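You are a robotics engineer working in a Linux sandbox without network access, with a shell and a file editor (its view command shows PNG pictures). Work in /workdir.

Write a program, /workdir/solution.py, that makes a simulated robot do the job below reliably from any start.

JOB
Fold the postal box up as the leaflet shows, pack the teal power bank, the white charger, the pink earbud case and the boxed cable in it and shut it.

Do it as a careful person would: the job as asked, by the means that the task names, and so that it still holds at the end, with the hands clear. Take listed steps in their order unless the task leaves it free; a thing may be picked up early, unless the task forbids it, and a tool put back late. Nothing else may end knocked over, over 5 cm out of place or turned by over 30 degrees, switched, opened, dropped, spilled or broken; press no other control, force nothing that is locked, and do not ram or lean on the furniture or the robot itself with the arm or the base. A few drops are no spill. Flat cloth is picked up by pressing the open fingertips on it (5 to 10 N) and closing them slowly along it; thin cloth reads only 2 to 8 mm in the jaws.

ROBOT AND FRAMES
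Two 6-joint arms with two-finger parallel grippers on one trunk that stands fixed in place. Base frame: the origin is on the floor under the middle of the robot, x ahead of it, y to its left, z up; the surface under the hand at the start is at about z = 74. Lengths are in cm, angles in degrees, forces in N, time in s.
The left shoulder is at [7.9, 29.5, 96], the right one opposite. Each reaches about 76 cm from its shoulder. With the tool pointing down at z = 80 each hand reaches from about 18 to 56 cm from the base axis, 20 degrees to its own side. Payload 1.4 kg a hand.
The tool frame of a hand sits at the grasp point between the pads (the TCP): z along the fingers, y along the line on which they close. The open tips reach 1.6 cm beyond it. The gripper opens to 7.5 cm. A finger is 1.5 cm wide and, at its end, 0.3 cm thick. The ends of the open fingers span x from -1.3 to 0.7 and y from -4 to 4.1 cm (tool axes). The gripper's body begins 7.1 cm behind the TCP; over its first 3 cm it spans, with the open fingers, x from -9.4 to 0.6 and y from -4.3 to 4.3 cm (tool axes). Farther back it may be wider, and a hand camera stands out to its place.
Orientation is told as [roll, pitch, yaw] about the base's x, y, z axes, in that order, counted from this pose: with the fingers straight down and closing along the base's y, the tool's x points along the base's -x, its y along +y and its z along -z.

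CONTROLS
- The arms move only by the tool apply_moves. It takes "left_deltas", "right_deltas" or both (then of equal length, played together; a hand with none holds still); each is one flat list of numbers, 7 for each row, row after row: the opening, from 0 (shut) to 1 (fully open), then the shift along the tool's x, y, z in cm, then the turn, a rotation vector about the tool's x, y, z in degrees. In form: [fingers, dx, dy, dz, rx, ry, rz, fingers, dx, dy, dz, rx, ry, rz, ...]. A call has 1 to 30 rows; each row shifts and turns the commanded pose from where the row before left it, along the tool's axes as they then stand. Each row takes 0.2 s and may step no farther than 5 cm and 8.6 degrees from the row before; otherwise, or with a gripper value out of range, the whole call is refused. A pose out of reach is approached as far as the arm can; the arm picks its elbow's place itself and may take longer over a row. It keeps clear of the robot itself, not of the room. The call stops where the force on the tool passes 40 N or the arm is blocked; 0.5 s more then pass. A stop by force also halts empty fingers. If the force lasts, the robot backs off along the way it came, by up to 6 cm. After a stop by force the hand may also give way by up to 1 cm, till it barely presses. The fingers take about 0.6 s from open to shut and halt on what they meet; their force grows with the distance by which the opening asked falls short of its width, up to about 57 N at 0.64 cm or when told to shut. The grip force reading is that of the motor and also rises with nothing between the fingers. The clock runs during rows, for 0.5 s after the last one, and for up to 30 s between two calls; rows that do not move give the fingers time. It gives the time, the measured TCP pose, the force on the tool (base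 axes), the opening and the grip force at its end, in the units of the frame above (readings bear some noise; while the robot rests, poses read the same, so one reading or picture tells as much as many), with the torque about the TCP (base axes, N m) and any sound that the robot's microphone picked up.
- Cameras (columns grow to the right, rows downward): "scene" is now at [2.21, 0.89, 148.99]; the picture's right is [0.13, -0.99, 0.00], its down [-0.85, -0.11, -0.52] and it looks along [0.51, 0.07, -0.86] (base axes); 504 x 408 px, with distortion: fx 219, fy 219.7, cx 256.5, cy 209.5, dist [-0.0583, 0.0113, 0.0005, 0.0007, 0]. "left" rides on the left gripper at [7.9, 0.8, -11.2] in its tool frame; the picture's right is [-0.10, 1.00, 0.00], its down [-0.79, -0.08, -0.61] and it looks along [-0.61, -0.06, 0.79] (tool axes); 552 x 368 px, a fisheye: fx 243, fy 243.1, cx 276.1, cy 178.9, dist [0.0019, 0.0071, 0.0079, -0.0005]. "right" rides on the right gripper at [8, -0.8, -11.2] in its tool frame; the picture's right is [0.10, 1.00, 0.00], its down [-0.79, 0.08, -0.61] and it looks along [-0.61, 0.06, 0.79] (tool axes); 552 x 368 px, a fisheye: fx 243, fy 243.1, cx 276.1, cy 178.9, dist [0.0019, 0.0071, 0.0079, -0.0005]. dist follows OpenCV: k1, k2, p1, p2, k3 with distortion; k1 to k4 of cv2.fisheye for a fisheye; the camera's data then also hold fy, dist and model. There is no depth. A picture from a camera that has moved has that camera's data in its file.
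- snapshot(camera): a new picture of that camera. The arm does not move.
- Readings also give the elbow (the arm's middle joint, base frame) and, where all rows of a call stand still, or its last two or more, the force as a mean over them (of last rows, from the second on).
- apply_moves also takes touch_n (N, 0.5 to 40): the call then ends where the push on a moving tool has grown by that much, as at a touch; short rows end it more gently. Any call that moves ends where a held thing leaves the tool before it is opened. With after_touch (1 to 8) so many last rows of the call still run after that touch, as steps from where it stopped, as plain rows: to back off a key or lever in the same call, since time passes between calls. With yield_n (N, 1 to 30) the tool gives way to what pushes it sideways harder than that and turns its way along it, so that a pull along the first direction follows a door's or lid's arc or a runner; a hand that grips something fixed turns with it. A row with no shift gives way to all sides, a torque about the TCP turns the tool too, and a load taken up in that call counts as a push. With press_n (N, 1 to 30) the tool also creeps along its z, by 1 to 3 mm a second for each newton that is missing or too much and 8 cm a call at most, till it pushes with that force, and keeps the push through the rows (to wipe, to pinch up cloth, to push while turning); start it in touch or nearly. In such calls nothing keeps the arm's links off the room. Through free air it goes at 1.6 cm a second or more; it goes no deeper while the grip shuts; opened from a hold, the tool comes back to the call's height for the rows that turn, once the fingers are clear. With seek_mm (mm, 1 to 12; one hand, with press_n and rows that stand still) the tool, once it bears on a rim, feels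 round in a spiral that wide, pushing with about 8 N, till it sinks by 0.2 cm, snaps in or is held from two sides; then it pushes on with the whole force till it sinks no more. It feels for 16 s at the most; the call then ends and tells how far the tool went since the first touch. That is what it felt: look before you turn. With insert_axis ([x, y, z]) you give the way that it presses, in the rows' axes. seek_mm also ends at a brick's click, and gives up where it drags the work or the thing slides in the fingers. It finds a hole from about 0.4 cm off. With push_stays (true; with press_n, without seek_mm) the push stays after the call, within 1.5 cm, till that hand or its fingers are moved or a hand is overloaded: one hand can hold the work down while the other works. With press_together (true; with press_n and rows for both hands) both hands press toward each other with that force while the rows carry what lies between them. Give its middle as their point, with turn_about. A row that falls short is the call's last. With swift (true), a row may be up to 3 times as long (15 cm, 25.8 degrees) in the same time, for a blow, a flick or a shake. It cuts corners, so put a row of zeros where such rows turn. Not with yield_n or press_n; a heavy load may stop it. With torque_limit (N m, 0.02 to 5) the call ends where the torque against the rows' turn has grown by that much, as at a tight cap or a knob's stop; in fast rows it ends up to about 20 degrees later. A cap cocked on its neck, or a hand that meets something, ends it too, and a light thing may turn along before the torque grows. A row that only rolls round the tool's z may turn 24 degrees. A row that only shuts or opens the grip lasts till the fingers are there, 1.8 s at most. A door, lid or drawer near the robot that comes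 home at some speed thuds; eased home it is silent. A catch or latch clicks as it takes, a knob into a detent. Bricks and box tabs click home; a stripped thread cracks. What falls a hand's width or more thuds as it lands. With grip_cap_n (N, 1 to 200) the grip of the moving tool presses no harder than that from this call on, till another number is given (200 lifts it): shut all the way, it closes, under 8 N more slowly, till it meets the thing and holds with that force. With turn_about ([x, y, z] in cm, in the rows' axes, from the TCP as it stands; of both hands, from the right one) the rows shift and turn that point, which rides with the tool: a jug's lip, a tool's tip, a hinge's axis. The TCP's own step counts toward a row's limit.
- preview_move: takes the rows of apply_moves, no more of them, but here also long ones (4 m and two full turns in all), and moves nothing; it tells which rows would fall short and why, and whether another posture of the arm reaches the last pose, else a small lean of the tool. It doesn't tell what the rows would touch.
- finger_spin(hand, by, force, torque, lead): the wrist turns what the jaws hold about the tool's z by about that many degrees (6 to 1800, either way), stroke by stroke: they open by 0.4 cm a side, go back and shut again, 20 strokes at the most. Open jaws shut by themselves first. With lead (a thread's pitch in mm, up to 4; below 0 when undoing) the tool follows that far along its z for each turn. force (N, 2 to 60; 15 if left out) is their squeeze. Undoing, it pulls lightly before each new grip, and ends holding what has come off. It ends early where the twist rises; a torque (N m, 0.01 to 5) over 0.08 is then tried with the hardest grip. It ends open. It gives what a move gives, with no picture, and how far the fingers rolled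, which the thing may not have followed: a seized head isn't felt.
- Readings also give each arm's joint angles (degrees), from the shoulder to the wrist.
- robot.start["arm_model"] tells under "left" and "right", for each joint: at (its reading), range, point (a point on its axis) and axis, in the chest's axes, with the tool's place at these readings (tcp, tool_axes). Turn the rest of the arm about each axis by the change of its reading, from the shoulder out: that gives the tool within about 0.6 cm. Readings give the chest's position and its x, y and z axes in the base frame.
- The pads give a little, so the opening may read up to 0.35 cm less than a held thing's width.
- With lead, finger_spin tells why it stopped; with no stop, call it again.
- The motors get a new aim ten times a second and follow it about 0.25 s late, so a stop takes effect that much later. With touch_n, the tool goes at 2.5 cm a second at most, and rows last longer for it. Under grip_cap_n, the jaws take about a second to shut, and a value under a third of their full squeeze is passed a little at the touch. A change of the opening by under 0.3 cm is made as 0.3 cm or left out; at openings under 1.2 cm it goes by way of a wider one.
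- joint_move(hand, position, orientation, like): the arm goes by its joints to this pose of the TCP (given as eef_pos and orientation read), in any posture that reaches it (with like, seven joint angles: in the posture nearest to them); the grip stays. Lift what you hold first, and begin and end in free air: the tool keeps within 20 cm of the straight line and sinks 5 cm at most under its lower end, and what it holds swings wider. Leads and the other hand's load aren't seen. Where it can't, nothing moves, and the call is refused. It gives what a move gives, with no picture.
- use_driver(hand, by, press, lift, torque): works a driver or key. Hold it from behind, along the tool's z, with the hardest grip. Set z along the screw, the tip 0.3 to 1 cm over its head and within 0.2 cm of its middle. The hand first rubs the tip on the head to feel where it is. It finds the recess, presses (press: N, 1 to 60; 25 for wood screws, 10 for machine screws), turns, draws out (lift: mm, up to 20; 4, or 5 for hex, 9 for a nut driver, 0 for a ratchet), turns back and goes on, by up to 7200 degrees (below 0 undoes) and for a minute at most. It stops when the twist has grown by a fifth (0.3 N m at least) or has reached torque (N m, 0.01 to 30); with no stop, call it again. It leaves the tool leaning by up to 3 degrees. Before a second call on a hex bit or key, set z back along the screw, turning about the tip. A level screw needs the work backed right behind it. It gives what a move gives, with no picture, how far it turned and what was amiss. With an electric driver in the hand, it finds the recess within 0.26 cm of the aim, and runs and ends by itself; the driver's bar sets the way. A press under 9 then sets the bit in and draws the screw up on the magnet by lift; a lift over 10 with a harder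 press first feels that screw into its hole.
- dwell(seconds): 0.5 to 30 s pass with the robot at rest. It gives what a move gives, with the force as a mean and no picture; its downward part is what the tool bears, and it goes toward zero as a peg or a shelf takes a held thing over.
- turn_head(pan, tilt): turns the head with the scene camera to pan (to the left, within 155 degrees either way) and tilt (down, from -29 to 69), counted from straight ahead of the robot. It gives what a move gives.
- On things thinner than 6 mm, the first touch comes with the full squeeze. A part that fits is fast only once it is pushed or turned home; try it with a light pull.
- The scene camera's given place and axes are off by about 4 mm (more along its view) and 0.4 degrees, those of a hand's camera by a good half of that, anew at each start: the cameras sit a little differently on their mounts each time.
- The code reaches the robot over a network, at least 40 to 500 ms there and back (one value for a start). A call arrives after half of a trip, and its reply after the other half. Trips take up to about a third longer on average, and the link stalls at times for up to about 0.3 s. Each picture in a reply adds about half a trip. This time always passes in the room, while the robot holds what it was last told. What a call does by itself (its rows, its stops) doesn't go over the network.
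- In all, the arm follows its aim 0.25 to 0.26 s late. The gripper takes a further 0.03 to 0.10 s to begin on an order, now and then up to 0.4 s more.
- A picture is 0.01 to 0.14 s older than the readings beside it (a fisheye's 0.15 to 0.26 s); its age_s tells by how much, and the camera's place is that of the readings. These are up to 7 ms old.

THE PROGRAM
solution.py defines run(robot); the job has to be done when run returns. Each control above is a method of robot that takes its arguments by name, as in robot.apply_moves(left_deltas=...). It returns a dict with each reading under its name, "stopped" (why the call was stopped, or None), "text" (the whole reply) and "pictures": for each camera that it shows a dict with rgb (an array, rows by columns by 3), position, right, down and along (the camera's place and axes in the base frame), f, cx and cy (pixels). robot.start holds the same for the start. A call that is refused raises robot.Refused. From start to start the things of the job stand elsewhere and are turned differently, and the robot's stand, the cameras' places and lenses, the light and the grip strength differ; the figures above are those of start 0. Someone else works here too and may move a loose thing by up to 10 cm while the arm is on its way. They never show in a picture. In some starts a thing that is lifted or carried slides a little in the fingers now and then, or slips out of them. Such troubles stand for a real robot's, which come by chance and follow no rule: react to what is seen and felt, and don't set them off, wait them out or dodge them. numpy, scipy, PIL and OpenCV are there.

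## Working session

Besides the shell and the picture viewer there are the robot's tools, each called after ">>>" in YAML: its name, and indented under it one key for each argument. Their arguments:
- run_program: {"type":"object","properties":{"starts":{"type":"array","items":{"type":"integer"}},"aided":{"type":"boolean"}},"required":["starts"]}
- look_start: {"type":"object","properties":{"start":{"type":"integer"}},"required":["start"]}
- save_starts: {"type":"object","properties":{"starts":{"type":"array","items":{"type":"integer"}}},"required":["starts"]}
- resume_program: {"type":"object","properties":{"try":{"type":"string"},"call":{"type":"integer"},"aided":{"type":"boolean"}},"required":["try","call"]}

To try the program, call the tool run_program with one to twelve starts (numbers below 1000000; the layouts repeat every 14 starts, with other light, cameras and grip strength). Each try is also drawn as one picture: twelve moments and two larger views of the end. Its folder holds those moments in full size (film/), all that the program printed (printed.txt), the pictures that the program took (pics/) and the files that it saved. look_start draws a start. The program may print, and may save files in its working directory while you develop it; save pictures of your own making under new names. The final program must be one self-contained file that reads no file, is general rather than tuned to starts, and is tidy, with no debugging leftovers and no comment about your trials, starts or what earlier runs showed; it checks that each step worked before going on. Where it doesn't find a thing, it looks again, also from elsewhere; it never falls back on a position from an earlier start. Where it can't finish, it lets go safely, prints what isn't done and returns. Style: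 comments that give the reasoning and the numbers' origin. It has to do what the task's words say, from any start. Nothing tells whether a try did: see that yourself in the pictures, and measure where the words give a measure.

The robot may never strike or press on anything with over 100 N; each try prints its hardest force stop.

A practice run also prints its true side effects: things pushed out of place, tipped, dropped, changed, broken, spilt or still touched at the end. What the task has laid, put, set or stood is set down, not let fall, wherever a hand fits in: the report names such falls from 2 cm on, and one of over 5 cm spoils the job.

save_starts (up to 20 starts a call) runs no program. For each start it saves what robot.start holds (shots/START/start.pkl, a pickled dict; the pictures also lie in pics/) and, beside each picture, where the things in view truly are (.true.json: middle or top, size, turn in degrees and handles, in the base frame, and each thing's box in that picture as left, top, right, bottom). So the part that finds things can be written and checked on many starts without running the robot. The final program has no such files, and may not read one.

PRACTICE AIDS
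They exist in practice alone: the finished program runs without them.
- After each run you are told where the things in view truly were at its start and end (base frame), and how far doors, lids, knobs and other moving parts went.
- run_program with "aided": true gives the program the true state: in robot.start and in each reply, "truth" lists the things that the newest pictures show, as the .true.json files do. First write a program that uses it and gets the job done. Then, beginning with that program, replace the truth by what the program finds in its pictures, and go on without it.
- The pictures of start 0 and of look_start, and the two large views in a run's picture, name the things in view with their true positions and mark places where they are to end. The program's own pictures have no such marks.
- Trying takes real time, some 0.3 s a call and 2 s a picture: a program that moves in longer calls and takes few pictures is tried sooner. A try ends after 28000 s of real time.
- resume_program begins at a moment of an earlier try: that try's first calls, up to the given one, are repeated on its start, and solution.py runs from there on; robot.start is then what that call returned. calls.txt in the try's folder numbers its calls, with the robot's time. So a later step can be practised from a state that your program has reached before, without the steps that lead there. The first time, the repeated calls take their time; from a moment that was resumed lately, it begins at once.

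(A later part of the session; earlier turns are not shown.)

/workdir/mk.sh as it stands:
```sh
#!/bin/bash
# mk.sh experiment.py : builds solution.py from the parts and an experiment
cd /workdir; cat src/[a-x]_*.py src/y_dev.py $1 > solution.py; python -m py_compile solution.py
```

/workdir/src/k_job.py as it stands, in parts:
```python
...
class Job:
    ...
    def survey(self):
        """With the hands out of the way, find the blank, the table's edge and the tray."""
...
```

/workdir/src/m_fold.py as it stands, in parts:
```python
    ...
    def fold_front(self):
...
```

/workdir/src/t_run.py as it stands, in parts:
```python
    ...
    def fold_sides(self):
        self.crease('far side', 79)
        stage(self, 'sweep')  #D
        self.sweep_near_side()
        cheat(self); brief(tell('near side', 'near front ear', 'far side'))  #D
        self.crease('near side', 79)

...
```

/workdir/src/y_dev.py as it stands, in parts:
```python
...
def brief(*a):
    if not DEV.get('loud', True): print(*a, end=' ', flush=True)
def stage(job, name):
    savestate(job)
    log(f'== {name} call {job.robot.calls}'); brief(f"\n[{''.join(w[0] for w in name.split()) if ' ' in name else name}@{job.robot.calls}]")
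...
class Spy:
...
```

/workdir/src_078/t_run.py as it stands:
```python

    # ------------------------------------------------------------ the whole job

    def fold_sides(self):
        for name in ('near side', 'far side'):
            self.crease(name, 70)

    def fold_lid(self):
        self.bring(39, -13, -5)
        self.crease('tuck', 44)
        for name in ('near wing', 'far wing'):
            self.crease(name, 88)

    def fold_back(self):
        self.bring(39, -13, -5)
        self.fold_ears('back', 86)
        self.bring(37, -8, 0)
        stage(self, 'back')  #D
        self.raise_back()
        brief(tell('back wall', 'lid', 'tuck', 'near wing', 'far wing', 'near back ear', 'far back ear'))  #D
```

```bash
cd /workdir && cat src/m_fold.py src/p_pack.py src/t_run.py src/y_dev.py
```

```text
    # ------------------------------------------------------------ folding up

    def finger(self, hand, blank, point, lean, opening, which=0, force=(0, 0, 0), pitch=0.):
        """A pose with the jaws along the box and the fingers leaning toward its front by `lean`,
        such that a fingertip (`which`: -1 the back one, 1 the front one) is at a point of the box."""
        R = blank.axes() @ straddle(Y, 1, lean, -pitch)
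        tip = blank.world(point)
        return (*pushing(hand, tip - R @ [0, which * opening / 2, TIP], R, tip, blank.axes() @ force), opening)

    def bring(self, x, y, yaw):
        stage(self, 'bring')  #D
        x, y = self.spot(x, y, yaw)
        for _ in range(3):
            self.inspect('near side', spread=0.1)
            if np.hypot(x - self.blank.x, y - self.blank.y) < 1.5 and abs(yaw - self.blank.yaw) < 3:
                return
            self.place(x, y, yaw); brief('p')
        self.inspect('near side', spread=0.1)

    def fold_ears(self, which, enough):
        for end in ('near', 'far'):
            name = f'{end} {which} ear'
            stage(self, name)  #D
            for tries in range(4):
                self.inspect(end + ' side', spread=0.1, inward=9)
                brief(tell(name, end + ' side'))  #D
                if self.blank.bent[name] >= enough:
                    break
                if tries == 3:
                    raise Trouble(f'the {name} does not stay in')
                spot = (6 if end == 'near' else -6, 16.5)
                self.twist(name, {end + ' side': 89}, (lambda: self.hold('left', spot, -50)) if which == 'front' else None)

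    def roll_front(self):
        """The right hand sets the flat front wall down on the left fingertips and then holds the
        floor. The left hand swings the wall up, rolls its inner half over the ears, pinches the
        two halves together and presses the tabs into the floor."""
        def at(ahead, z, lean, opening, press=0):
            return self.finger('left', self.blank, [-2.5, FRONT + ahead, z], -lean, opening, -1, (0, 0, -press))

        def slip_under():
            self.arms.travel('left', *at(12.5, 7, 50, 0), clear=7)
            lag = self.arms.settle('left', *at(12, 2.4, 60, 0))
            p, R, _ = at(7.2, 1.4, 60, 0)
            self.arms.move({'left': [(p + lag, R, 0)]}, step=1)
            state(self, 'under')  #D

        self.arms.travel('left', *at(7, 10, 30, SPAN))
        self.look('left')
        self.arms.shift('left', 12 * Y)
        self.place(*self.spot(39, -11, -4), -4, 4.5, slip_under)
        self.inspect('near side', spread=0.1, inward=9)
        foot = self.hold('right', (-2, -1), 22, 24)
        state(self, 'held')  #D
        self.arms.move({'left': [at(7.2 * cos(a), 7.2 * sin(a), lean, 0) for a, lean in ((25, 60), (40, 55), (55, 50), (70, 45))]}, step=1)
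        self.arms.move({'left': [at(1.2, 7.1, 45, 4)]}, step=1, still=2)
        state(self, 'up')  #D
        self.arms.move({'left': [at(0.5, 7.2, 45, 4), at(-1.7, 7.2, 45, 4), at(-2.6, 6.5, 45, 4), at(-3, 5.9, 40, 4)]}, step=0.7)
        state(self, 'over')  #D
        for step in ((-3, 5.2, 27, 3.8), (-3.1, 4.2, 15, 3.5), (-3.1, 3.2, 5, 3.5), (-3.1, 2, 2, 3.5), (-3.1, 1.2, 2, 3.5)):
            self.arms.move({'left': [at(*step, 8)]}, step=1)
            state(self, step[:2])  #D
        self.arms.clicks = 0
        for opening in (2.4, 1.8, 1.3, 0.6):
            self.arms.move({'left': [at(min(0.2 - opening, -0.7), 1.1, 2, opening)]}, step=1, still=2)
            state(self, opening)  #D
        self.arms.move({'left': [at(-0.7, 1.1, 2, 0.6), at(-0.7, 0.5, 2, 0.6, 22)]}, step=0.4, still=2)
        state(self, 'down')  #D
        self.arms.move({'left': [at(-1.9, 0.9, 2, 3)]}, still=3)
        self.arms.move({'left': [at(-1.9, 7, 5, 3)]}, step=1.5)
        for ahead in (-0.7, -1.1, -0.3):
            if self.arms.clicks:
                break
            self.arms.move({'left': [at(ahead, 6.5, 5, 0)]}, still=3)
            self.arms.move({'left': [at(ahead, 5, 5, 0, 12), at(ahead, 7, 5, 0)]}, step=0.5)
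            state(self, 'press')  #D
        self.arms.move({'left': [at(6, 10, 35, SPAN)]})
        foot.rise(7)
        cheat(self); state(self, 'free')  #D

    def fold_front(self):
        self.bring(38, -19, 6)
        self.fold_ears('front', 62)
        stage(self, 'front')  #D
        self.roll_front()
        brief(tell('front wall', 'wall top', 'inner wall'), 'clicks', self.arms.clicks)  #D
        self.park('left')
        if self.blank.bent['front wall'] < 84:
            raise Trouble('the front wall does not lock')

    def behind(self, blank, angle, lean=45., opening=0.):
        """The right hand with its front fingertip on a circle of 18 cm round the back wall's foot."""
        return self.finger('right', blank, [0, BACK - 18 * cos(angle), 18 * sin(angle)], lean, opening, 1, pitch=20)

    def raise_back(self):
        """Lift the lid by its tuck flap as far as the wrist goes, then get behind it and push
        the back wall upright. The left hand holds the floor down."""
        self.inspect('tuck', spread=0.1)
        blank, tuck = self.blank, self.blank.bent['tuck']
        foot = self.hold('left', (-2, 3.5), -25, 18)

        def grip(angle, out, opening):
            S, pivot = turn(-X * angle), np.array([0, BACK, CARD / 2])
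            point = [-2.5, -29.8 - (3.4 + out) * cos(tuck), (3.4 + out) * sin(tuck)]
            return blank.world(pivot + S @ (point - pivot)), blank.axes() @ S @ straddle(Y, 1, 90 - tuck), opening

        top = max(a for a in range(40, 86, 5) if a == 40 or self.arms.ease('right', *grip(a, 0, 0)) > 6)
        self.arms.travel('right', *grip(0, 3.5, 2.5), clear=6)
        self.arms.move({'right': [grip(0, 0, 2.5)]}, step=1.5)
        self.arms.move({'right': [grip(0, 0, 0)]}, still=3)
        self.arms.move({'right': [grip(a, 0, 0) for a in np.linspace(5, top, 12)]}, step=1.5)
        lidstate(self, top)  #D
        self.arms.move({'right': [grip(a, 0, 0) for a in np.linspace(top, 0.38 * top, 8)]}, step=1.5)
        self.arms.move({'right': [grip(0.38 * top, 0, 3)]}, still=2)
        self.arms.move({'right': [grip(0.38 * top, 4, 3)]}, step=1.5)
        lidstate(self, 'free')  #D
        self.arms.move({'right': [self.finger('right', blank, [0, BACK - r, z], lean, 0, pitch=20)
                                  for r, z, lean in ((28, 15, 30), (26, 4, 55))]})
        self.arms.move({'right': [self.behind(blank, 8, 55)]}, step=1.5)
        lidstate(self, 'under')  #D
        self.arms.move({'right': [self.behind(blank, a, max(45, 60 - a / 2)) for a in range(25, 110, 12)]}, step=1.5, still=2)
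        lidstate(self, 'up')  #D
        self.arms.move({'right': [self.behind(blank, a) for a in range(97, 24, -12)]}, step=2)
        foot.rise(9)
        lidstate(self, 'rest')  #D

    def shut(self):
        """The right hand swings the lid over and ends with one finger on it and the other behind
        the back wall, so that the box can't slide while the left hand guides the tuck flap in."""
        right = self.blank

        def lid(slope, along=5.5, ahead=0.5, lean=45, push=0):
            point = [0, BACK + ahead + along * cos(slope) - 0.14 * sin(slope), HIGH + along * sin(slope) + 0.14]
            return self.finger('right', right, point, lean, SPAN, 1, (0, 0, -push), np.interp(slope, [30, 70], [0, 20]))

        def tuck(v, z, lag=0.):
            p, R, _ = self.finger('left', self.blank, [0, v, z], -35, 0)
            return p + lag, R, 0

        self.arms.travel('left', *self.finger('left', self.blank, [0, 12, 9], -35, SPAN))
        self.look('left')
        self.arms.move({'left': [self.finger('left', self.blank, point, -55, 0) for point in ([0, 12, 5], [0, 9.4, 3])]}, step=2)
        self.arms.move({'right': [self.behind(right, 28, opening=SPAN)]}, still=2)
        self.arms.move({'right': [self.behind(right, a, opening=SPAN) for a in range(40, 101, 12)]}, step=2)
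        self.arms.move({'right': [lid(72, 12, 0), lid(72, ahead=0), lid(55, ahead=0), lid(40, ahead=0)]}, step=1.5)
        self.arms.settle('right', *lid(25))
        lidstate(self, 'low')  #D
        self.arms.move({'left': [self.finger('left', self.blank, point, lean, 0) for point, lean in (([0, 13, 4], -55), ([0, 13, 11], -40))]}, step=2)
        cheat(self); self.look('left'); lidstate(self, 'look')
        lag = self.arms.settle('left', *tuck(10.5, 12))
        self.arms.move({'left': [tuck(9, 10.2, lag), tuck(7.5, 9, lag)]}, step=0.5)
        lag = self.arms.settle('left', *tuck(6.2, 8.5), lag)
        lidstate(self, (self.blank.local(self.arms.tip('left')).round(1).tolist(), lag.round(1)))  #D
        for slope, v, z in ((20, 6.4, 7.7), (15, 6.7, 6.6), (10, 6.9, 5.8)):
            self.arms.move({'left': [tuck(v, z, lag)], 'right': [lid(slope)]}, step=0.4)
            lidstate(self, (slope, self.blank.local(self.arms.tip('left')).round(1).tolist()))  #D
        self.arms.move({'right': [lid(7, ahead=0.2)]}, step=0.4)
        lidstate(self, 7)  #D
        self.arms.move({'left': [self.finger('left', self.blank, point, -35, 0) for point in ([0, 9.5, 6.5], [0, 14, 9])]}, step=1.5)
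        lidstate(self, 'left off')  #D
        self.arms.move({'right': [lid(2, ahead=0, lean=35), lid(-2, ahead=0, lean=30, push=15)]}, step=0.4, still=3)
        lidstate(self, 'pressed')  #D
        self.arms.move({'right': [lid(2, ahead=0, lean=30), lid(20, ahead=0, lean=30), lid(70, 9, -3, 30)]}, step=1)
        lidstate(self, 'off')  #D

    # ------------------------------------------------------------ packing

    def locate(self, name):
        self.robot.snapshot(camera='scene'); t = TRUTH[name]  #D
        return np.array(t['centre']), t['yaw'] + 90  #D

    def draw_nearer(self, name, centre, yaw):
        """Hook a leaning finger over a thing's far top edge and slide it toward the shoulder."""
        (length, width, height), away = ITEMS[name][0], (centre - SHOULDER['left']) * [1, 1, 0]
        out, depth = max(((turn(Z * (yaw + a))[:, 0], width if a % 180 else length) for a in range(0, 360, 90)), key=lambda way: way[0] @ away)
        hook = centre + (height / 2 - 0.6) * Z + (depth / 2 + 1.2) * out
        poses = [(hook - TIP * R[:, 2], R) for lean in (50, 57, 64) for side in (1, -1) for R in [straddle(out, side, lean)]]
        p, R = max(poses, key=lambda pose: min(8, *(self.arms.ease('left', pose[0] + up * Z, pose[1]) for up in (0, 3))))
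        far = min(16., np.linalg.norm(away) - 46)
        self.arms.travel('left', p + 3 * Z, R, 0, clear=5)
        lag = self.arms.settle('left', p + 2 * Z, R, 0)
        path = [(*pushing('left', p - d * out + lag, R, hook - d * out, -9 * Z), 0) for d in np.linspace(0, far, 5)]
        self.arms.move({'left': [(p + lag, R, 0)] + path}, step=0.8)
        self.arms.move({'left': [(p - (far - 1) * out + 5 * Z, R, 0)]}, step=2)

    def pack_one(self, name):
        (length, width, height), (u, v, facing) = ITEMS[name]

        def over(point, heading, rise):
            """The wedge-shaped fingers fit between the walls best when pitched by 20 degrees."""
            R = turn(Z * (heading - 180)) @ turn(-Y * 20) @ DOWN
            return point + rise * Z - TIP * R[:, 2], R

        for _ in range(3):
            centre, yaw = self.locate(name)
            foot = centre - (height / 2 - 0.55) * Z
            room, heading = max((min(self.arms.ease('left', *over(foot, k, r)) for r in (0, 6)), k) for k in (yaw, yaw + 180))
            if room > 4:
                break
            self.draw_nearer(name, centre, yaw)
        a = self.arms
        a.travel('left', *over(foot, heading, 6), SPAN, clear=7)
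        keep(self, name + ' above')  #D
        lag = a.settle('left', *over(foot, heading, 2.5), SPAN)
        keep(self, name + ' close')  #D
        a.settle('left', *over(foot, heading, 0), SPAN, lag)
        p, R = a.goal('left')
        a.move({'left': [(p, R, 0)]}, still=6, grip_cap_n=22)
        a.move({'left': [(p + 3 * Z, R, 0)]}, step=1.5)
        slot, heading = self.blank.world([u, v, CARD + 0.55]), facing + self.blank.yaw
        a.travel('left', *over(slot, heading, 6.5), 0, clear=7.3)
        keep(self, name + ' over')  #D
        lag = a.settle('left', *over(slot, heading, 5.5), 0)
        a.settle('left', *over(slot, heading, 0.2), 0, lag)
        p, R = a.goal('left')
        a.move({'left': [(p, R, width + 0.7)]}, still=3)
        a.move({'left': [(p + 7 * Z, R, None)]}, step=1.5)
        a.move({'left': [(p + 7 * Z, R, SPAN)]}, grip_cap_n=200)
        keep(self, name + ' left')  #D
        log(name, self.blank.local(self.locate(name)[0])); brief(name[:4], (self.blank.local(self.locate(name)[0]) - [u, v, height / 2 + CARD]).round(1))  #D

    def pack(self):
        stage(self, 'pack')  #D
        for name in sorted(ITEMS, key=lambda name: np.linalg.norm(self.locate(name)[0] - SHOULDER['left'])):
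            self.pack_one(name)

    # ------------------------------------------------------------ the whole job

    def fold_sides(self):
        self.crease('far side', 79)
        stage(self, 'sweep')  #D
        self.sweep_near_side()
        cheat(self); brief(tell('near side', 'near front ear', 'far side'))  #D
        self.crease('near side', 79)

    def fold_lid(self):
        self.bring(39, -13, -5)
        self.crease('tuck', 44)
        for name in ('near wing', 'far wing'):
            self.crease(name, 88)

    def fold_back(self):
        self.bring(39, -13, -5)
        self.fold_ears('back', 86)
        self.bring(37, -8, 0)
        stage(self, 'back')  #D
        self.raise_back()
        brief(tell('back wall', 'lid', 'tuck', 'near wing', 'far wing', 'near back ear', 'far back ear'))  #D

np.set_printoptions(suppress=True, linewidth=200)
TRUTH = {}; DEV = {'n': 0, 'draw': True, 'quiet': False}
LAST = [None]
def log(*a):
    a = [x.round(1) if isinstance(x, np.ndarray) else x for x in a]
    a = [x for x in a if not (isinstance(x, str) and (x == '' or x[0] in '~(' and not DEV.get('steps', True)))]
    if DEV.get('loud', True): print(*a)
    with open('detail.txt', 'a') as f: print(*a, file=f)
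def brief(*a):
    if not DEV.get('loud', True): print(*a, end=' ', flush=True)
def stage(job, name):
    savestate(job)
    log(f'== {name} call {job.robot.calls}'); brief(f"\n[{''.join(w[0] for w in name.split()) if ' ' in name else name}@{job.robot.calls}]")
def tname(n):
    return {'tuck': 'lid flap', 'floor': ''}.get(n, n.replace('near', 'right').replace('far', 'left').replace('wing', 'lid wing'))
def tell(*names):
    return ','.join(f"{TRUTH[tname(n)]['now']:.0f}" if tname(n) in TRUTH else '?' for n in names)
def tall(tag=''):
    b = TRUTH.get('postal box')
    log('  ', tag, b and (b['centre'], round(b['yaw'] % 360 - 180), b['tilt']), {n: round(TRUTH[tname(n)]['now']) for n in PANELS if tname(n) in TRUTH and abs(TRUTH[tname(n)]['now']) > 1})
class Spy:
    def __init__(s, r): s.r = r; s.start = r.start; s.Refused = r.Refused; s.take(r.start); s.calls = 0; DEV['spy'] = s
    def take(s, rd):
        tr = rd.get('truth') or []
        for t in tr['things'] if isinstance(tr, dict) else tr: TRUTH[t['name'].replace('postal box ', '')] = t
        for l in rd.get('text', '').split('\n'):
            if 'sound' in l or 'click' in l or 'thud' in l: log('   HEARD', l[:100])
        return rd
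    def __getattr__(s, k):
        def f(**kw):
            s.calls += 1
            if s.calls > DEV.get('maxcalls', 9999): brief('MAXCALLS'); raise SystemExit
            return s.take(getattr(s.r, k)(**kw))
        return f
def drawn(view, blank):
    im = view.rgb[:, :, ::-1].astype(np.uint8).copy()
    for p, _, _ in blank.rims():
        for q in view.project(p):
            if abs(q).max() < 2000: cv2.circle(im, (int(round(q[0])), int(round(q[1]))), 0, (255, 120, 0), -1)
    keep, face, uv, ac, wd = marks(view, blank); miss, found = match(view, uv, ac, wd, 3)
    for q, m, f in zip(uv, miss, found): cv2.circle(im, (int(round(q[0])), int(round(q[1]))), 1, (0, 255, 0) if f and abs(m) < 1.5 else (0, 0, 255), -1)
    return im
def seen(cam, view, blank, share, loose=None):
    import pickle
    DEV['n'] += 1; b = TRUTH.get('postal box')
    err = (np.array([blank.x, blank.y, blank.yaw]) - [*b['centre'][:2], b['yaw'] % 360 - 180]).round(1) if b else ''
    if not DEV['quiet'] or share < 0.6:
        log(f"  v{DEV['n']} {cam[0]} {share:.2f} at {blank.x:.1f},{blank.y:.1f},{blank.yaw:.0f} err{err}", *([view.skew.round(1), view.slip.round(1)] if view.tool else []),
            *[f'{n} {blank.bent[n]:.0f}/{tell(n)}' for n in loose or {}])
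    if DEV['draw']:
        cv2.imwrite(f"v{DEV['n']:03d}.jpg", drawn(view, blank))
        pickle.dump(dict(picture=small(view.picture), cam=cam, call=DEV['spy'].calls, who=callers(), tool=view.tool, opening=view.opening, skew=view.skew, slip=view.slip, mount=view.mount, blank=vars(blank), loose=loose,
                         truth={n: TRUTH[tname(n)]['now'] for n in PANELS if tname(n) in TRUTH}, box=b), open(f"v{DEV['n']:03d}.pkl", 'wb'))
def from_truth(job):
    for c in ('scene', 'left', 'right'): job.robot.snapshot(camera=c)
    b = TRUTH['postal box']
    job.blank = Blank(*b['centre'][:2], b['yaw'] % 360 - 180, {n: TRUTH[tname(n)]['now'] if tname(n) in TRUTH else 0. for n in PANELS})

def probe(job, hand, name, crease, L, side):
    if not DEV.get('probe'): return ''
    a = job.arms; v = a.view(hand); th = TRUTH[tname(name)]['now']; out = np.array([*PANELS[name][2], 0.])
    B = Blank(job.blank.x, job.blank.y, job.blank.yaw, {n: TRUTH[tname(n)]['now'] if tname(n) in TRUTH else 0. for n in PANELS})
    B, _ = search(v, B, 3, (0,)); B, sh = fit(v, B, None, skew=2.5, reaches=(14, 9, 5, 3, 3)); DEV['n'] += 1
    p, R = v.tool[0] + v.slip, turn(v.skew) @ v.tool[1]; w = v.opening
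    two = lambda q: np.array([(B.local(q) - [*crease, 0]) @ out, B.local(q)[2]])
    A, Bt = two(p + R @ [0, -side * w / 2, TIP]), two(p + R @ [0, side * w / 2, TIP]); e = unit(Bt - A)
    E = np.array([L * cos(th) + .135 * sin(th), .135 + L * sin(th) - .135 * cos(th)]) - Bt
    rd = np.degrees(np.arcsin(side * a.true(hand)[1][2, 1])); cm = np.degrees(np.arcsin(side * a.goal(hand)[1][2, 1]))
    lag = B.axes().T @ (a.read(hand)[0] - a.aimed[hand][0])
    return f"\n        p{DEV['n']} {sh:.2f} th{th:.0f} A{A.round(2)} roll {np.degrees(np.arctan2(e[1], e[0])):.1f} read {rd:.1f} cmd {cm:.1f} edge pen {E @ e:.2f} up {E @ [-e[1], e[0]]:.2f} lag {lag @ out:.2f},{lag[2]:.2f} box {B.x:.2f}"
REC = []
def record(a, hands):
    for h in hands:
        if not a.reply['stopped']: REC.append((h, a.aimed[h], a.read(h), a.get(h, 'joint angles'), a.get(h, 'ft_force'), a.get(h, 'ft_torque')))
def dump():
    import pickle; pickle.dump(REC, open('rec.pkl', 'wb'))
NOTE = []
def note(foot):
    a, h = foot.arms, foot.hand
    if not DEV.get('steps', True): NOTE.append(''); return
    a.robot.snapshot(camera=h)
    NOTE.append(f"r{foot.roll:.0f}:{tell(*DEV['flap'].split(','))} S{foot.squeeze():.0f} w{a.get(h, 'gripper_width'):.1f}" + (f" N{foot.felt():.0f}" if abs(foot.felt() - foot.push) > 4 else ''))
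def cheat(job):
    job.robot.snapshot(camera='right'); job.robot.snapshot(camera='scene')
    for n in PANELS:
        if tname(n) in TRUTH: job.blank.bent[n] = TRUTH[tname(n)]['now']

def stopnote(t):
    import inspect
    if 'as much as' in t: return
    who = '<'.join(f.function for f in inspect.stack()[2:5])
    t = t.replace('out of reach, approached as far as the arm can', 'OOR').replace('(1 is at the shoulder)', '').replace('the force on the tool passed its limit at', 'force').split('(the readings')[0]
    log('   STOP', who + ' ' + t[:110]); brief('STOP', who.split('<')[0], t.split('the arm ')[-1].replace('would meet the ', '')[:22] if 'OOR' in t else t[-28:]); DEV['stops'] = DEV.get('stops', 0) + 1
    if DEV['stops'] > DEV.get('maxstops', 2): log(*NOTE); raise SystemExit

def resumed(robot, run=None, call=None):
    job = Job(Spy(robot)); from_truth(job); DEV.update(quiet=True)
    job.robot.calls += call
    d = [d for d in STATES if d['calls'] <= call][-1]
    job.edge, job.tray = d['edge'], np.array(d['tray']); a = job.arms
    for h in SHOULDER: a.skew[h], a.slip[h], a.mounts[h] = np.array(d['skew'][h]), np.array(d['slip'][h]), [np.array(m) for m in d['mount'][h]]
    job.blank.bent = {**d['bent']}; cheat(job)
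    return job
def savestate(job):
    import json; a = job.arms
    if job.edge is None: return
    with open('states.txt', 'a') as f: print(json.dumps(dict(calls=job.robot.calls, edge=job.edge, tray=job.tray[::3].round(1).tolist(), bent={k: round(float(v)) for k, v in job.blank.bent.items()},
        skew={h: a.skew[h].round(2).tolist() for h in SHOULDER}, slip={h: a.slip[h].round(2).tolist() for h in SHOULDER}, mount={h: [np.median(a.mounts[h], axis=0).round(2).tolist()] if a.mounts[h] else [] for h in SHOULDER})), file=f)
def state(job, tag=''):
    job.robot.snapshot(camera='left'); job.robot.snapshot(camera='right'); a = job.arms
    p, R = a.true('left'); t = job.blank.local(p + R @ [0, -a.get('left', 'gripper_width') / 2, TIP]) - [0, 8.64, 0]
    log(tag, tell('front wall', 'wall top', 'inner wall'), '|', tell('near side', 'far side'), '|', tell('near front ear', 'far front ear'), t[1:].round(1), a.get('left', 'ft_force').round(), f"w{a.get('left', 'gripper_width'):.1f} g{a.get('left', 'grip_force'):.0f}", *([TRUTH['postal box']['centre'][:2], TRUTH['postal box']['tilt']] if DEV.get('box') != (str(TRUTH['postal box']['centre'][:2]), TRUTH['postal box']['tilt']) else []))
    DEV['box'] = str(TRUTH['postal box']['centre'][:2]), TRUTH['postal box']['tilt']

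def lidstate(job, tag=''):
    for c in ('scene', 'left', 'right'): job.robot.snapshot(camera=c)
    b = TRUTH['postal box']; a = job.arms
    log(tag, tell('back wall', 'lid', 'tuck'), '|', tell('near wing', 'far wing'), '|', tell('near back ear', 'far back ear'), a.get('right', 'ft_force').round(), a.get('left', 'ft_force').round(), b['centre'][:2], round(b['yaw'] % 360 - 180), b['tilt'] or '')
def keep(job, tag):
    import pickle
    v = job.arms.view('left'); DEV['n'] += 1
    pickle.dump(dict(picture=small(v.picture), tool=v.tool, opening=v.opening, skew=v.skew, slip=v.slip, mount=v.mount, tag=tag, truth=dict(TRUTH), blank=vars(job.blank)), open(f"i{DEV['n']:03d}.pkl", 'wb'))

def small(p):
    return {**p, 'rgb': cv2.imencode('.png', np.asarray(p['rgb'], np.uint8))[1]}
def callers():
    import inspect
    return [f.function for f in inspect.stack()[2:7]]
```

```bash
cd /workdir && cat src/b_see.py
```

```text
# ---------------------------------------------------------------- the blank
# Its own frame: origin on the table under the middle of the floor panel, u across (away
# from the robot), v along it toward the front wall, z up. Sizes in cm, read off rectified
# pictures of the flat blank. A panel: parent, a point of its crease, outward way, outline.

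CARD = 0.27
FRONT, BACK, HIGH = 8.64, -8.68, 4.95       # the floor's creases; the height of the lid's


def mirrored(half):
    return half + [(-u, v) for u, v in reversed(half)]


PANELS = {
    'floor': (None, (0, 0), (0, 1), mirrored([(9.15, -8.68), (9.15, 8.64)])),
    'front wall': ('floor', (0, 8.64), (0, 1), mirrored([(9.3, 8.64), (9.3, 13.44)])),
    'wall top': ('front wall', (0, 13.44), (0, 1), mirrored([(9.0, 13.44), (9.0, 14.12)])),
    'inner wall': ('wall top', (0, 14.12), (0, 1), mirrored(
        [(9.0, 14.12), (8.67, 18.62), (6.8, 18.62), (6.6, 18.95), (3.6, 18.95), (3.4, 18.62)])),
    'back wall': ('floor', (0, -8.68), (0, -1), mirrored([(9.3, -8.68), (9.3, -13.49)])),
    'lid': ('back wall', (0, -13.49), (0, -1), mirrored([(8.85, -13.49), (8.85, -29.8)])),
    'tuck': ('lid', (0, -29.8), (0, -1), mirrored([(8.35, -29.8), (7.1, -33.9)])),
}
for _end, _s in (('near', -1), ('far', 1)):
    for _name, _parent, _crease, _out, _outline in (
            ('side', 'floor', (9.15, 0), (_s, 0), [(9.15, -8.4), (14.0, -8.4), (14.0, 8.3), (9.15, 8.3)]),
            ('front ear', _end + ' side', (11.6, 8.31), (0, 1),
             [(9.6, 8.3), (13.85, 8.3), (13.85, 12.1), (12.8, 14.2), (9.6, 14.2)]),
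            ('back ear', _end + ' side', (11.6, -8.31), (0, -1),
             [(9.6, -8.4), (13.85, -8.4), (13.85, -12.0), (12.8, -14.0), (9.6, -14.0)]),
            ('wing', 'lid', (8.74, -22.5), (_s, 0),
             [(8.74, -14.15), (10.25, -14.9), (11.25, -16.0), (12.7, -18.6), (12.7, -27.67), (8.74, -29.1)])):
        PANELS[f'{_end} {_name}'] = (_parent, (_s * _crease[0], _crease[1]), _out,
                                     [(_s * u, v) for u, v in _outline])


def rim(outline, step=0.7):
    """Points round a flat outline, at half the card's thickness, and their tangents."""
    corners = np.array([(u, v, CARD / 2) for u, v in outline])
    points, tangents = [], []
    for a, b in zip(corners, np.roll(corners, -1, axis=0)):
        n = max(1, round(np.linalg.norm(b - a) / step))
        points += [a + (b - a) * (i + 0.5) / n for i in range(n)]
        tangents += [unit(b - a)] * n
    return np.array(points), np.array(tangents)


RIMS = {name: rim(panel[3]) for name, panel in PANELS.items()}
OWNER = np.concatenate([[k] * len(RIMS[name][0]) for k, name in enumerate(PANELS)])
# creases show as darker lines; the wall top's two lie too close together to tell apart
LINED = np.concatenate([(abs((RIMS[name][0][:, :2] - crease) @ out) < 0.12) & (name not in ('floor', 'wall top', 'inner wall'))
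                        for name, (_, crease, out, _) in PANELS.items()])


# Length, width and height of the things to pack, and their places on the box's floor: u, v and
# the heading of the long side. These keep clear of the wings and the tuck flap, which come
# down inside the walls, and leave gaps for the fingers.
ITEMS = {'teal power bank': ((9.2, 5.6, 2.0), (2.7, -3.7, 180)), 'white charger': ((7.4, 3.6, 2.0), (-4.9, -3.7, 90)),
         'pink earbud case': ((5.6, 4.4, 2.1), (-4, 3.2, 180)), 'boxed cable': ((7.0, 4.8, 1.8), (3.5, 2.9, 180))}


class Blank:
    """Where the blank is believed to lie, and how far each crease is bent."""

    def __init__(self, x, y, yaw, bent=None):
        self.x, self.y, self.yaw = x, y, yaw
        self.bent = dict(bent or dict.fromkeys(PANELS, 0.))

    def axes(self):
        return turn(Z * self.yaw)

    def world(self, point):
        return np.asarray(point, float) @ self.axes().T + [self.x, self.y, TABLE]

    def local(self, point):
        return (point - np.array([self.x, self.y, TABLE])) @ self.axes()

    def frames(self):
        """For each panel, the turn and shift that take flat coordinates to the base frame."""
        frames = {None: (self.axes(), self.world([0, 0, 0]))}
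        for name, (parent, crease, out, _) in PANELS.items():
            R, t = frames[parent]
            pivot, bend = np.array([*crease, CARD / 2]), turn(np.cross([*out, 0], Z) * self.bent[name])
            frames[name] = (R @ bend, t + R @ (pivot - bend @ pivot))
        return frames

    def rims(self):
        """For each panel: its rim's points, their tangents and its normal, in the base frame."""
        frames = self.frames()
        return [(points @ frames[name][0].T + frames[name][1], tangents @ frames[name][0].T,
                 np.tile(frames[name][0][:, 2], (len(points), 1))) for name, (points, tangents) in RIMS.items()]


# ---------------------------------------------------------------- pictures

APEX = (0.46, 0.19)      # where a fingertip's point shows: tool x, and y beyond the pad


def sample(image, uv, order=1):
    return ndimage.map_coordinates(image, [uv[..., 1], uv[..., 0]], order=order)


class View:
    """One picture. A hand's camera rides on the tool, whose true pose differs from the one
    read by a turn `skew` (degrees) about the TCP and a shift `slip` (cm); the camera sits
    `mount` (cm, tool axes) off its given place."""

    def __init__(self, picture, tool=None, opening=SPAN, skew=(0, 0, 0), slip=(0, 0, 0), mount=(0, 0, 0)):
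        self.picture, self.tool, self.opening = picture, tool, opening
        self.skew, self.slip, self.mount = (np.array(v, float) for v in (skew, slip, mount))
        self.rgb = np.asarray(picture['rgb'], np.float32)
        log = np.log(cv2.GaussianBlur(self.rgb, (0, 0), 0.8) + 2)
        # log(red / blue) ignores shadows; it is about 0.28 higher on card than on the table
        self.brown = log[..., 0] - log[..., 2]
        self.light = log.mean(axis=2)

    def camera(self):
        axes = np.array([self.picture[k] for k in ('right', 'down', 'along')], float).T
        place = np.array(self.picture['position'], float)
        if self.tool is None:
            return place, axes
        E = turn(self.skew)
        return self.tool[0] + self.slip + E @ (place - self.tool[0] + self.tool[1] @ self.mount), E @ axes

    def project(self, points):
        place, axes = self.camera()
        c, k = self.picture, self.picture['dist']
        x, y, z = np.moveaxis((points - place) @ axes, -1, 0)
        if c['model'] == 'fisheye':
            r = np.maximum(np.hypot(x, y), 1e-9)
            angle = np.arctan2(r, z)
            a2 = np.minimum(angle**2, 2.)
            gain = angle / r * (1 + a2 * (k[0] + a2 * (k[1] + a2 * (k[2] + a2 * k[3]))))
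            x, y = x * gain, y * gain
        else:
            x, y = x / np.maximum(z, 1.), y / np.maximum(z, 1.)
            r2 = np.minimum(x * x + y * y, 4.)
            gain = 1 + r2 * (k[0] + r2 * (k[1] + r2 * k[4]))
            x, y = (x * gain + 2 * k[2] * x * y + k[3] * (r2 + 2 * x * x),
                    y * gain + k[2] * (r2 + 2 * y * y) + 2 * k[3] * x * y)
        return np.stack([c['f'] * x + c['cx'], c['fy'] * y + c['cy']], axis=-1)

    def shows(self, points):
        """Whether points lie in the picture and are not behind the camera's own gripper."""
        uv = self.project(points)
        h, w = self.light.shape
        seen = (uv.min(axis=-1) > 3) & (uv[..., 0] < w - 4) & (uv[..., 1] < h - 4)
        if self.tool is None:
            return seen
        seen &= np.hypot(uv[..., 0] - self.picture['cx'], uv[..., 1] - self.picture['cy']) < 262
        R, p = turn(self.skew) @ self.tool[1], self.tool[0] + self.slip
        eye, ray = (self.camera()[0] - p) @ R, (points - self.camera()[0]) @ R
        # a finger is a wedge that grows from its tip to 10 cm by 2 cm at its root
        for depth in np.arange(0, 9, 0.5):
            t = (TIP - depth - eye[2]) / np.maximum(ray[..., 2], 1e-9)
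            x, y = eye[0] + t * ray[..., 0], abs(eye[1] + t * ray[..., 1]) - self.opening / 2
            seen &= ~((t < 1) & (x < 1.2) & (x > -1.2 - depth) & (y > -0.25) & (y < 0.6 + 0.22 * depth))
        return seen & ((uv[..., 1] < 244) | (abs(uv[..., 0] - self.picture['cx']) > 165))    # the gripper's body

    def find_mount(self):
        """The camera's offset on the open gripper, from where the fingertips show; or None."""
        p, R = self.tool
        tips = p + self.slip + np.array([[APEX[0], s * (self.opening / 2 + APEX[1]), TIP] for s in (-1, 1)]) @ (turn(self.skew) @ R).T
        found = []
        for u, v in self.project(tips):
            patch = cv2.resize(cv2.getRectSubPix(self.rgb.mean(axis=2), (40, 40), (u, v + 6)), (160, 160))
            dark, bright = np.percentile(patch[110:], 15), np.median(patch[:20])
            labels, _ = ndimage.label(patch < (dark + bright) / 2)
            rows, columns = np.nonzero(labels == np.argmax(np.bincount(labels[140:].ravel())[1:]) + 1) if labels[140:].any() else ((), ())
            if bright < dark + 25 or len(rows) == 0 or rows.min() < 8:
                return None
            top = rows < rows.min() + 10
            found.append([u + (columns[top].mean() - 79.5) / 4, v + 6 + (rows[top].mean() - 79.5) / 4])
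        self.found = np.array(found)  #D
        axes = turn(self.skew) @ R
        J = np.stack([(self.project(tips - 0.1 * a) - self.project(tips)).ravel() / 0.1 for a in axes.T], axis=1)
        miss = (found - self.project(tips)).ravel()
        offset = np.linalg.solve(J.T @ J + 2 * np.eye(3), J.T @ miss)
        return self.mount + offset if np.abs(miss - J @ offset).max() < 1.2 else None

    def flat(self, blank, us, vs):
        """Colour and visibility on a grid of the table, laid out along the blank's axes."""
        grid = blank.world(np.stack([*np.meshgrid(us, vs, indexing='ij'), np.full((len(us), len(vs)), CARD)], -1))
        uv = self.project(grid)
        return sample(self.brown, uv), self.shows(grid) & (sample(self.light, uv) > np.log(35))


def card_level(brown):
    """The value of `brown` that parts card from table: midway between the two heaps."""
    counts = ndimage.gaussian_filter1d(np.histogram(brown, bins=80, range=(0, 0.8))[0].astype(float), 3)
    pairs = np.sqrt(counts[:-28] * counts[28:])
    peaks = np.flatnonzero((pairs == ndimage.maximum_filter1d(pairs, 9)) & (pairs >= 0.4 * pairs.max()))
    return 0.145 + 0.01 * peaks[-1]     # the floor and the table make a greyer pair


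def search(view, blank, reach, turns):
    """Slide and turn the blank's silhouette over the table to where it covers most card."""
    cell = 0.4
    us, vs = np.arange(-20 - reach, 20 + reach, cell), np.arange(-40 - reach, 26 + reach, cell)
    pad, eye, best = round(reach / cell), blank.local(view.camera()[0]), None
    shape = np.zeros((len(us) - 2 * pad, len(vs) - 2 * pad), np.uint8)
    for points, _, _ in blank.rims():
        p = blank.local(points)
        p = eye + (p - eye) * ((CARD - eye[2]) / np.minimum(p[:, 2:] - eye[2], -1.))
        cv2.fillPoly(shape, [np.round((p[:, 1::-1] - [vs[pad], us[pad]]) / cell).astype(np.int32)], 1)
    level = None
    for extra in sorted(turns, key=abs):
        trial = Blank(blank.x, blank.y, blank.yaw + extra, blank.bent)
        brown, seen = view.flat(trial, us, vs)
        level = level or card_level(brown[seen])
        card = (brown > level) & (brown < level + 0.4)
        votes = np.where(seen, np.where(card, 1., np.where(abs(brown - level + 0.1) < 0.12, -1., -0.2)), 0.)
        score = cv2.matchTemplate(votes.astype(np.float32), shape.astype(np.float32), cv2.TM_CCORR)
        i, j = np.unravel_index(np.argmax(score), score.shape)
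        if best is None or score[i, j] > best[0]:
            best = score[i, j], trial.world([(i - pad) * cell, (j - pad) * cell, 0]), trial.yaw
    return Blank(*best[1][:2], best[2], blank.bent), best[0] * cell**2


def marks(view, blank):
    """The rim points that this picture should show: on the outline against the table, or on
    a crease line. Gives their numbers, the face (+1 or -1) on which they show, their pixels,
    their normals there and, for a line, half its width in pixels."""
    rims, eye = blank.rims(), view.camera()[0]
    shown = np.zeros(view.light.shape, np.uint8)
    raised = [np.ptp(points[:, 2]) > 0.8 or points[0, 2] > TABLE + 1 for points, _, _ in rims]
    for k in sorted(range(len(rims)), key=lambda k: (raised[k], -np.linalg.norm(rims[k][0].mean(axis=0) - eye))):
        cv2.fillPoly(shown, [np.round(view.project(rims[k][0])).astype(np.int32)], 1 + int(raised[k]))
    points, tangents, normals = (np.concatenate(part) for part in zip(*rims))
    uv = view.project(points)
    across = unit(view.project(points + 0.1 * tangents) - uv)[:, ::-1] * [1, -1]
    ahead, behind = (np.array([sample(shown, uv + k * s * across, 0) for k in (3, 5, 7)]) for s in (1, -1))
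    outline = ~ahead.any(axis=0) & (behind[0] > 0) | ~behind.any(axis=0) & (ahead[0] > 0)
    across = across * np.where(ahead.any(axis=0), -1, 1)[:, None]
    width = abs(np.sum((view.project(points + 0.45 * np.cross(normals, tangents)) - uv) * across, axis=1))
    line = LINED & (ahead[1] == 1) & (behind[1] == 1) & (width > 2.2)
    face = np.where(line, 1, np.sign(np.sum((view.project(points + normals * CARD / 2) - uv) * across, axis=1)))
    keep = np.flatnonzero((outline | line) & view.shows(points))
    uv = view.project(points + normals * face[:, None] * CARD / 2)
    return keep, face[keep], uv[keep], across[keep], (width * line)[keep]


def match(view, uv, across, width, reach):
    """How far along its normal each mark finds its edge or line, and whether it does."""
    offsets = np.arange(-reach, reach + 1.)
    path, normal = uv[:, None] + offsets[:, None] * across[:, None], across[:, None]
    step = np.mean([sample(view.brown, path - k * normal) - sample(view.brown, path + k * normal) for k in (1, 2, 3)], axis=0)
    step *= np.minimum(sample(view.light, path - 3 * normal), sample(view.light, path + 3 * normal)) > np.log(35)
    wide = normal * width[:, None, None]
    left, middle, right = (np.mean([sample(view.light, path + s * wide + t * wide[..., ::-1] * [1, -1])
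                                    for t in (-1, -0.5, 0, 0.5, 1)], axis=0) for s in (-1, 0, 1))
    # a crease is some 6 % darker than the card on both sides; scaled to count like an edge
    groove = 4.5 * ((left + right) / 2 - middle - 0.3 * abs(left - right))
    step = np.where(width[:, None] > 0, groove * (groove < 0.8), step)
    at = np.argmax(np.minimum(step, 0.35) * (1 - 0.4 * (offsets / reach)**2), axis=1)
    near = np.clip(at[:, None] + np.arange(-2, 3), 0, 2 * reach)
    top = np.take_along_axis(step, near, axis=1)
    weight = np.maximum(top - 0.6 * top.max(axis=1, keepdims=True), 1e-6)
    return np.sum(weight * near, axis=1) / weight.sum(axis=1) - reach, top.max(axis=1) > 0.11


def fit(view, blank, loose=None, shift=2., twist=4., skew=1.5, reaches=(14, 9, 5, 3, 3)):
    """Pull the blank's outline onto the picture's edges. This moves the blank, bends the
    creases named in `loose` and, for a hand's camera, corrects the view's skew and slip; the
    other arguments say how far off each may be. Gives the blank and the share that matched."""
    loose = loose or {}
    start = np.array([blank.x, blank.y, blank.yaw, *view.skew, *view.slip, *(blank.bent[n] for n in loose)])
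    spread = np.array([shift, shift, twist, skew, skew, skew, 0.3, 0.3, 0.4, *loose.values()])

    def apply(x):
        view.skew, view.slip = x[3:6], x[6:9]
        return Blank(*x[:3], {**blank.bent, **dict(zip(loose, x[9:]))})

    def pixels(x):
        points, _, normals = (np.concatenate(part)[keep] for part in zip(*apply(x).rims()))
        return np.sum(view.project(points + normals * face[:, None] * CARD / 2) * across, axis=1)

    x, share = start.copy(), 0.
    for reach in reaches:
        keep, face, uv, across, width = marks(view, apply(x))
        miss, found = match(view, uv, across, width, reach)
        if found.sum() < 15:
            return apply(start), 0.
        here = pixels(x)
        J = np.stack([(pixels(x + 0.02 * d) - here) / 0.02 for d in np.diag(spread)], axis=1)
        move = np.zeros(len(x))
        for scale in np.array([0.6, 0.4, 0.25, 0.2, 0.2]) * reach:
            # neighbours err alike, so a point counts as if it were good to 1.5 pixels only
            weight = found / (1 + ((miss - J @ move) / scale)**2)**2 / 1.5**2
            move = np.linalg.solve(J.T @ (J * weight[:, None]) + np.eye(len(x)),
                                   J.T @ (weight * miss) + (start - x) / spread)
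        x = x + move * spread
        share = np.mean(found & (abs(miss - J @ move) < 1.5))
    return apply(x), share



def table_edge(view, blank):
    """The x of the table's near edge: the last strong brightening on the way to the blank."""
    xs = np.arange(12, blank.x - 10, 0.25)
    light = sample(view.light, view.project(np.stack([*np.meshgrid(xs, np.arange(-30., 12), [TABLE], indexing='ij')], -1)[:, :, 0]))
    rise = np.median(light[6:] - light[:-6], axis=1)
    steps = np.flatnonzero((rise == ndimage.maximum_filter1d(rise, 15)) & (rise > 0.35))
    return xs[3 + steps[-1]] if len(steps) else blank.x - 14


def tray_outline(view):
    """Points round the blue tray."""
    grid = np.stack([*np.meshgrid(np.arange(20, 90, 0.5), np.arange(-10, 55, 0.5), [TABLE + 0.6], indexing='ij')], -1)[:, :, 0]
    red, green, blue = (sample(view.rgb[..., k], view.project(grid)) for k in range(3))
    labels, count = ndimage.label(ndimage.binary_opening((blue > 1.6 * red) & (blue > 1.2 * green) & (green > 1.25 * red), iterations=1))
    if count == 0:
        raise Trouble('the tray is not to be seen')
    corners = cv2.boxPoints(cv2.minAreaRect(grid[labels == 1 + np.argmax(np.bincount(labels.ravel())[1:])][:, :2].astype(np.float32)))
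    return np.linspace(corners, np.roll(corners, 1, axis=0), 30).reshape(-1, 2)
```

```bash
cd /workdir && cat > tmp/e.py <<'E'
def run(robot):
    DEV.update(loud=False, steps=False, quiet=False, maxstops=6, maxcalls=650)
    job = Job(Spy(robot))
    try:
        job.survey(); brief(f'edge {job.edge}')
        job.fold_sides(); job.fold_front()
        stage(job, 'end')
    except Trouble as e:
        brief('TROUBLE', e)
E
./mk.sh tmp/e.py
```

```text
(no output)
```

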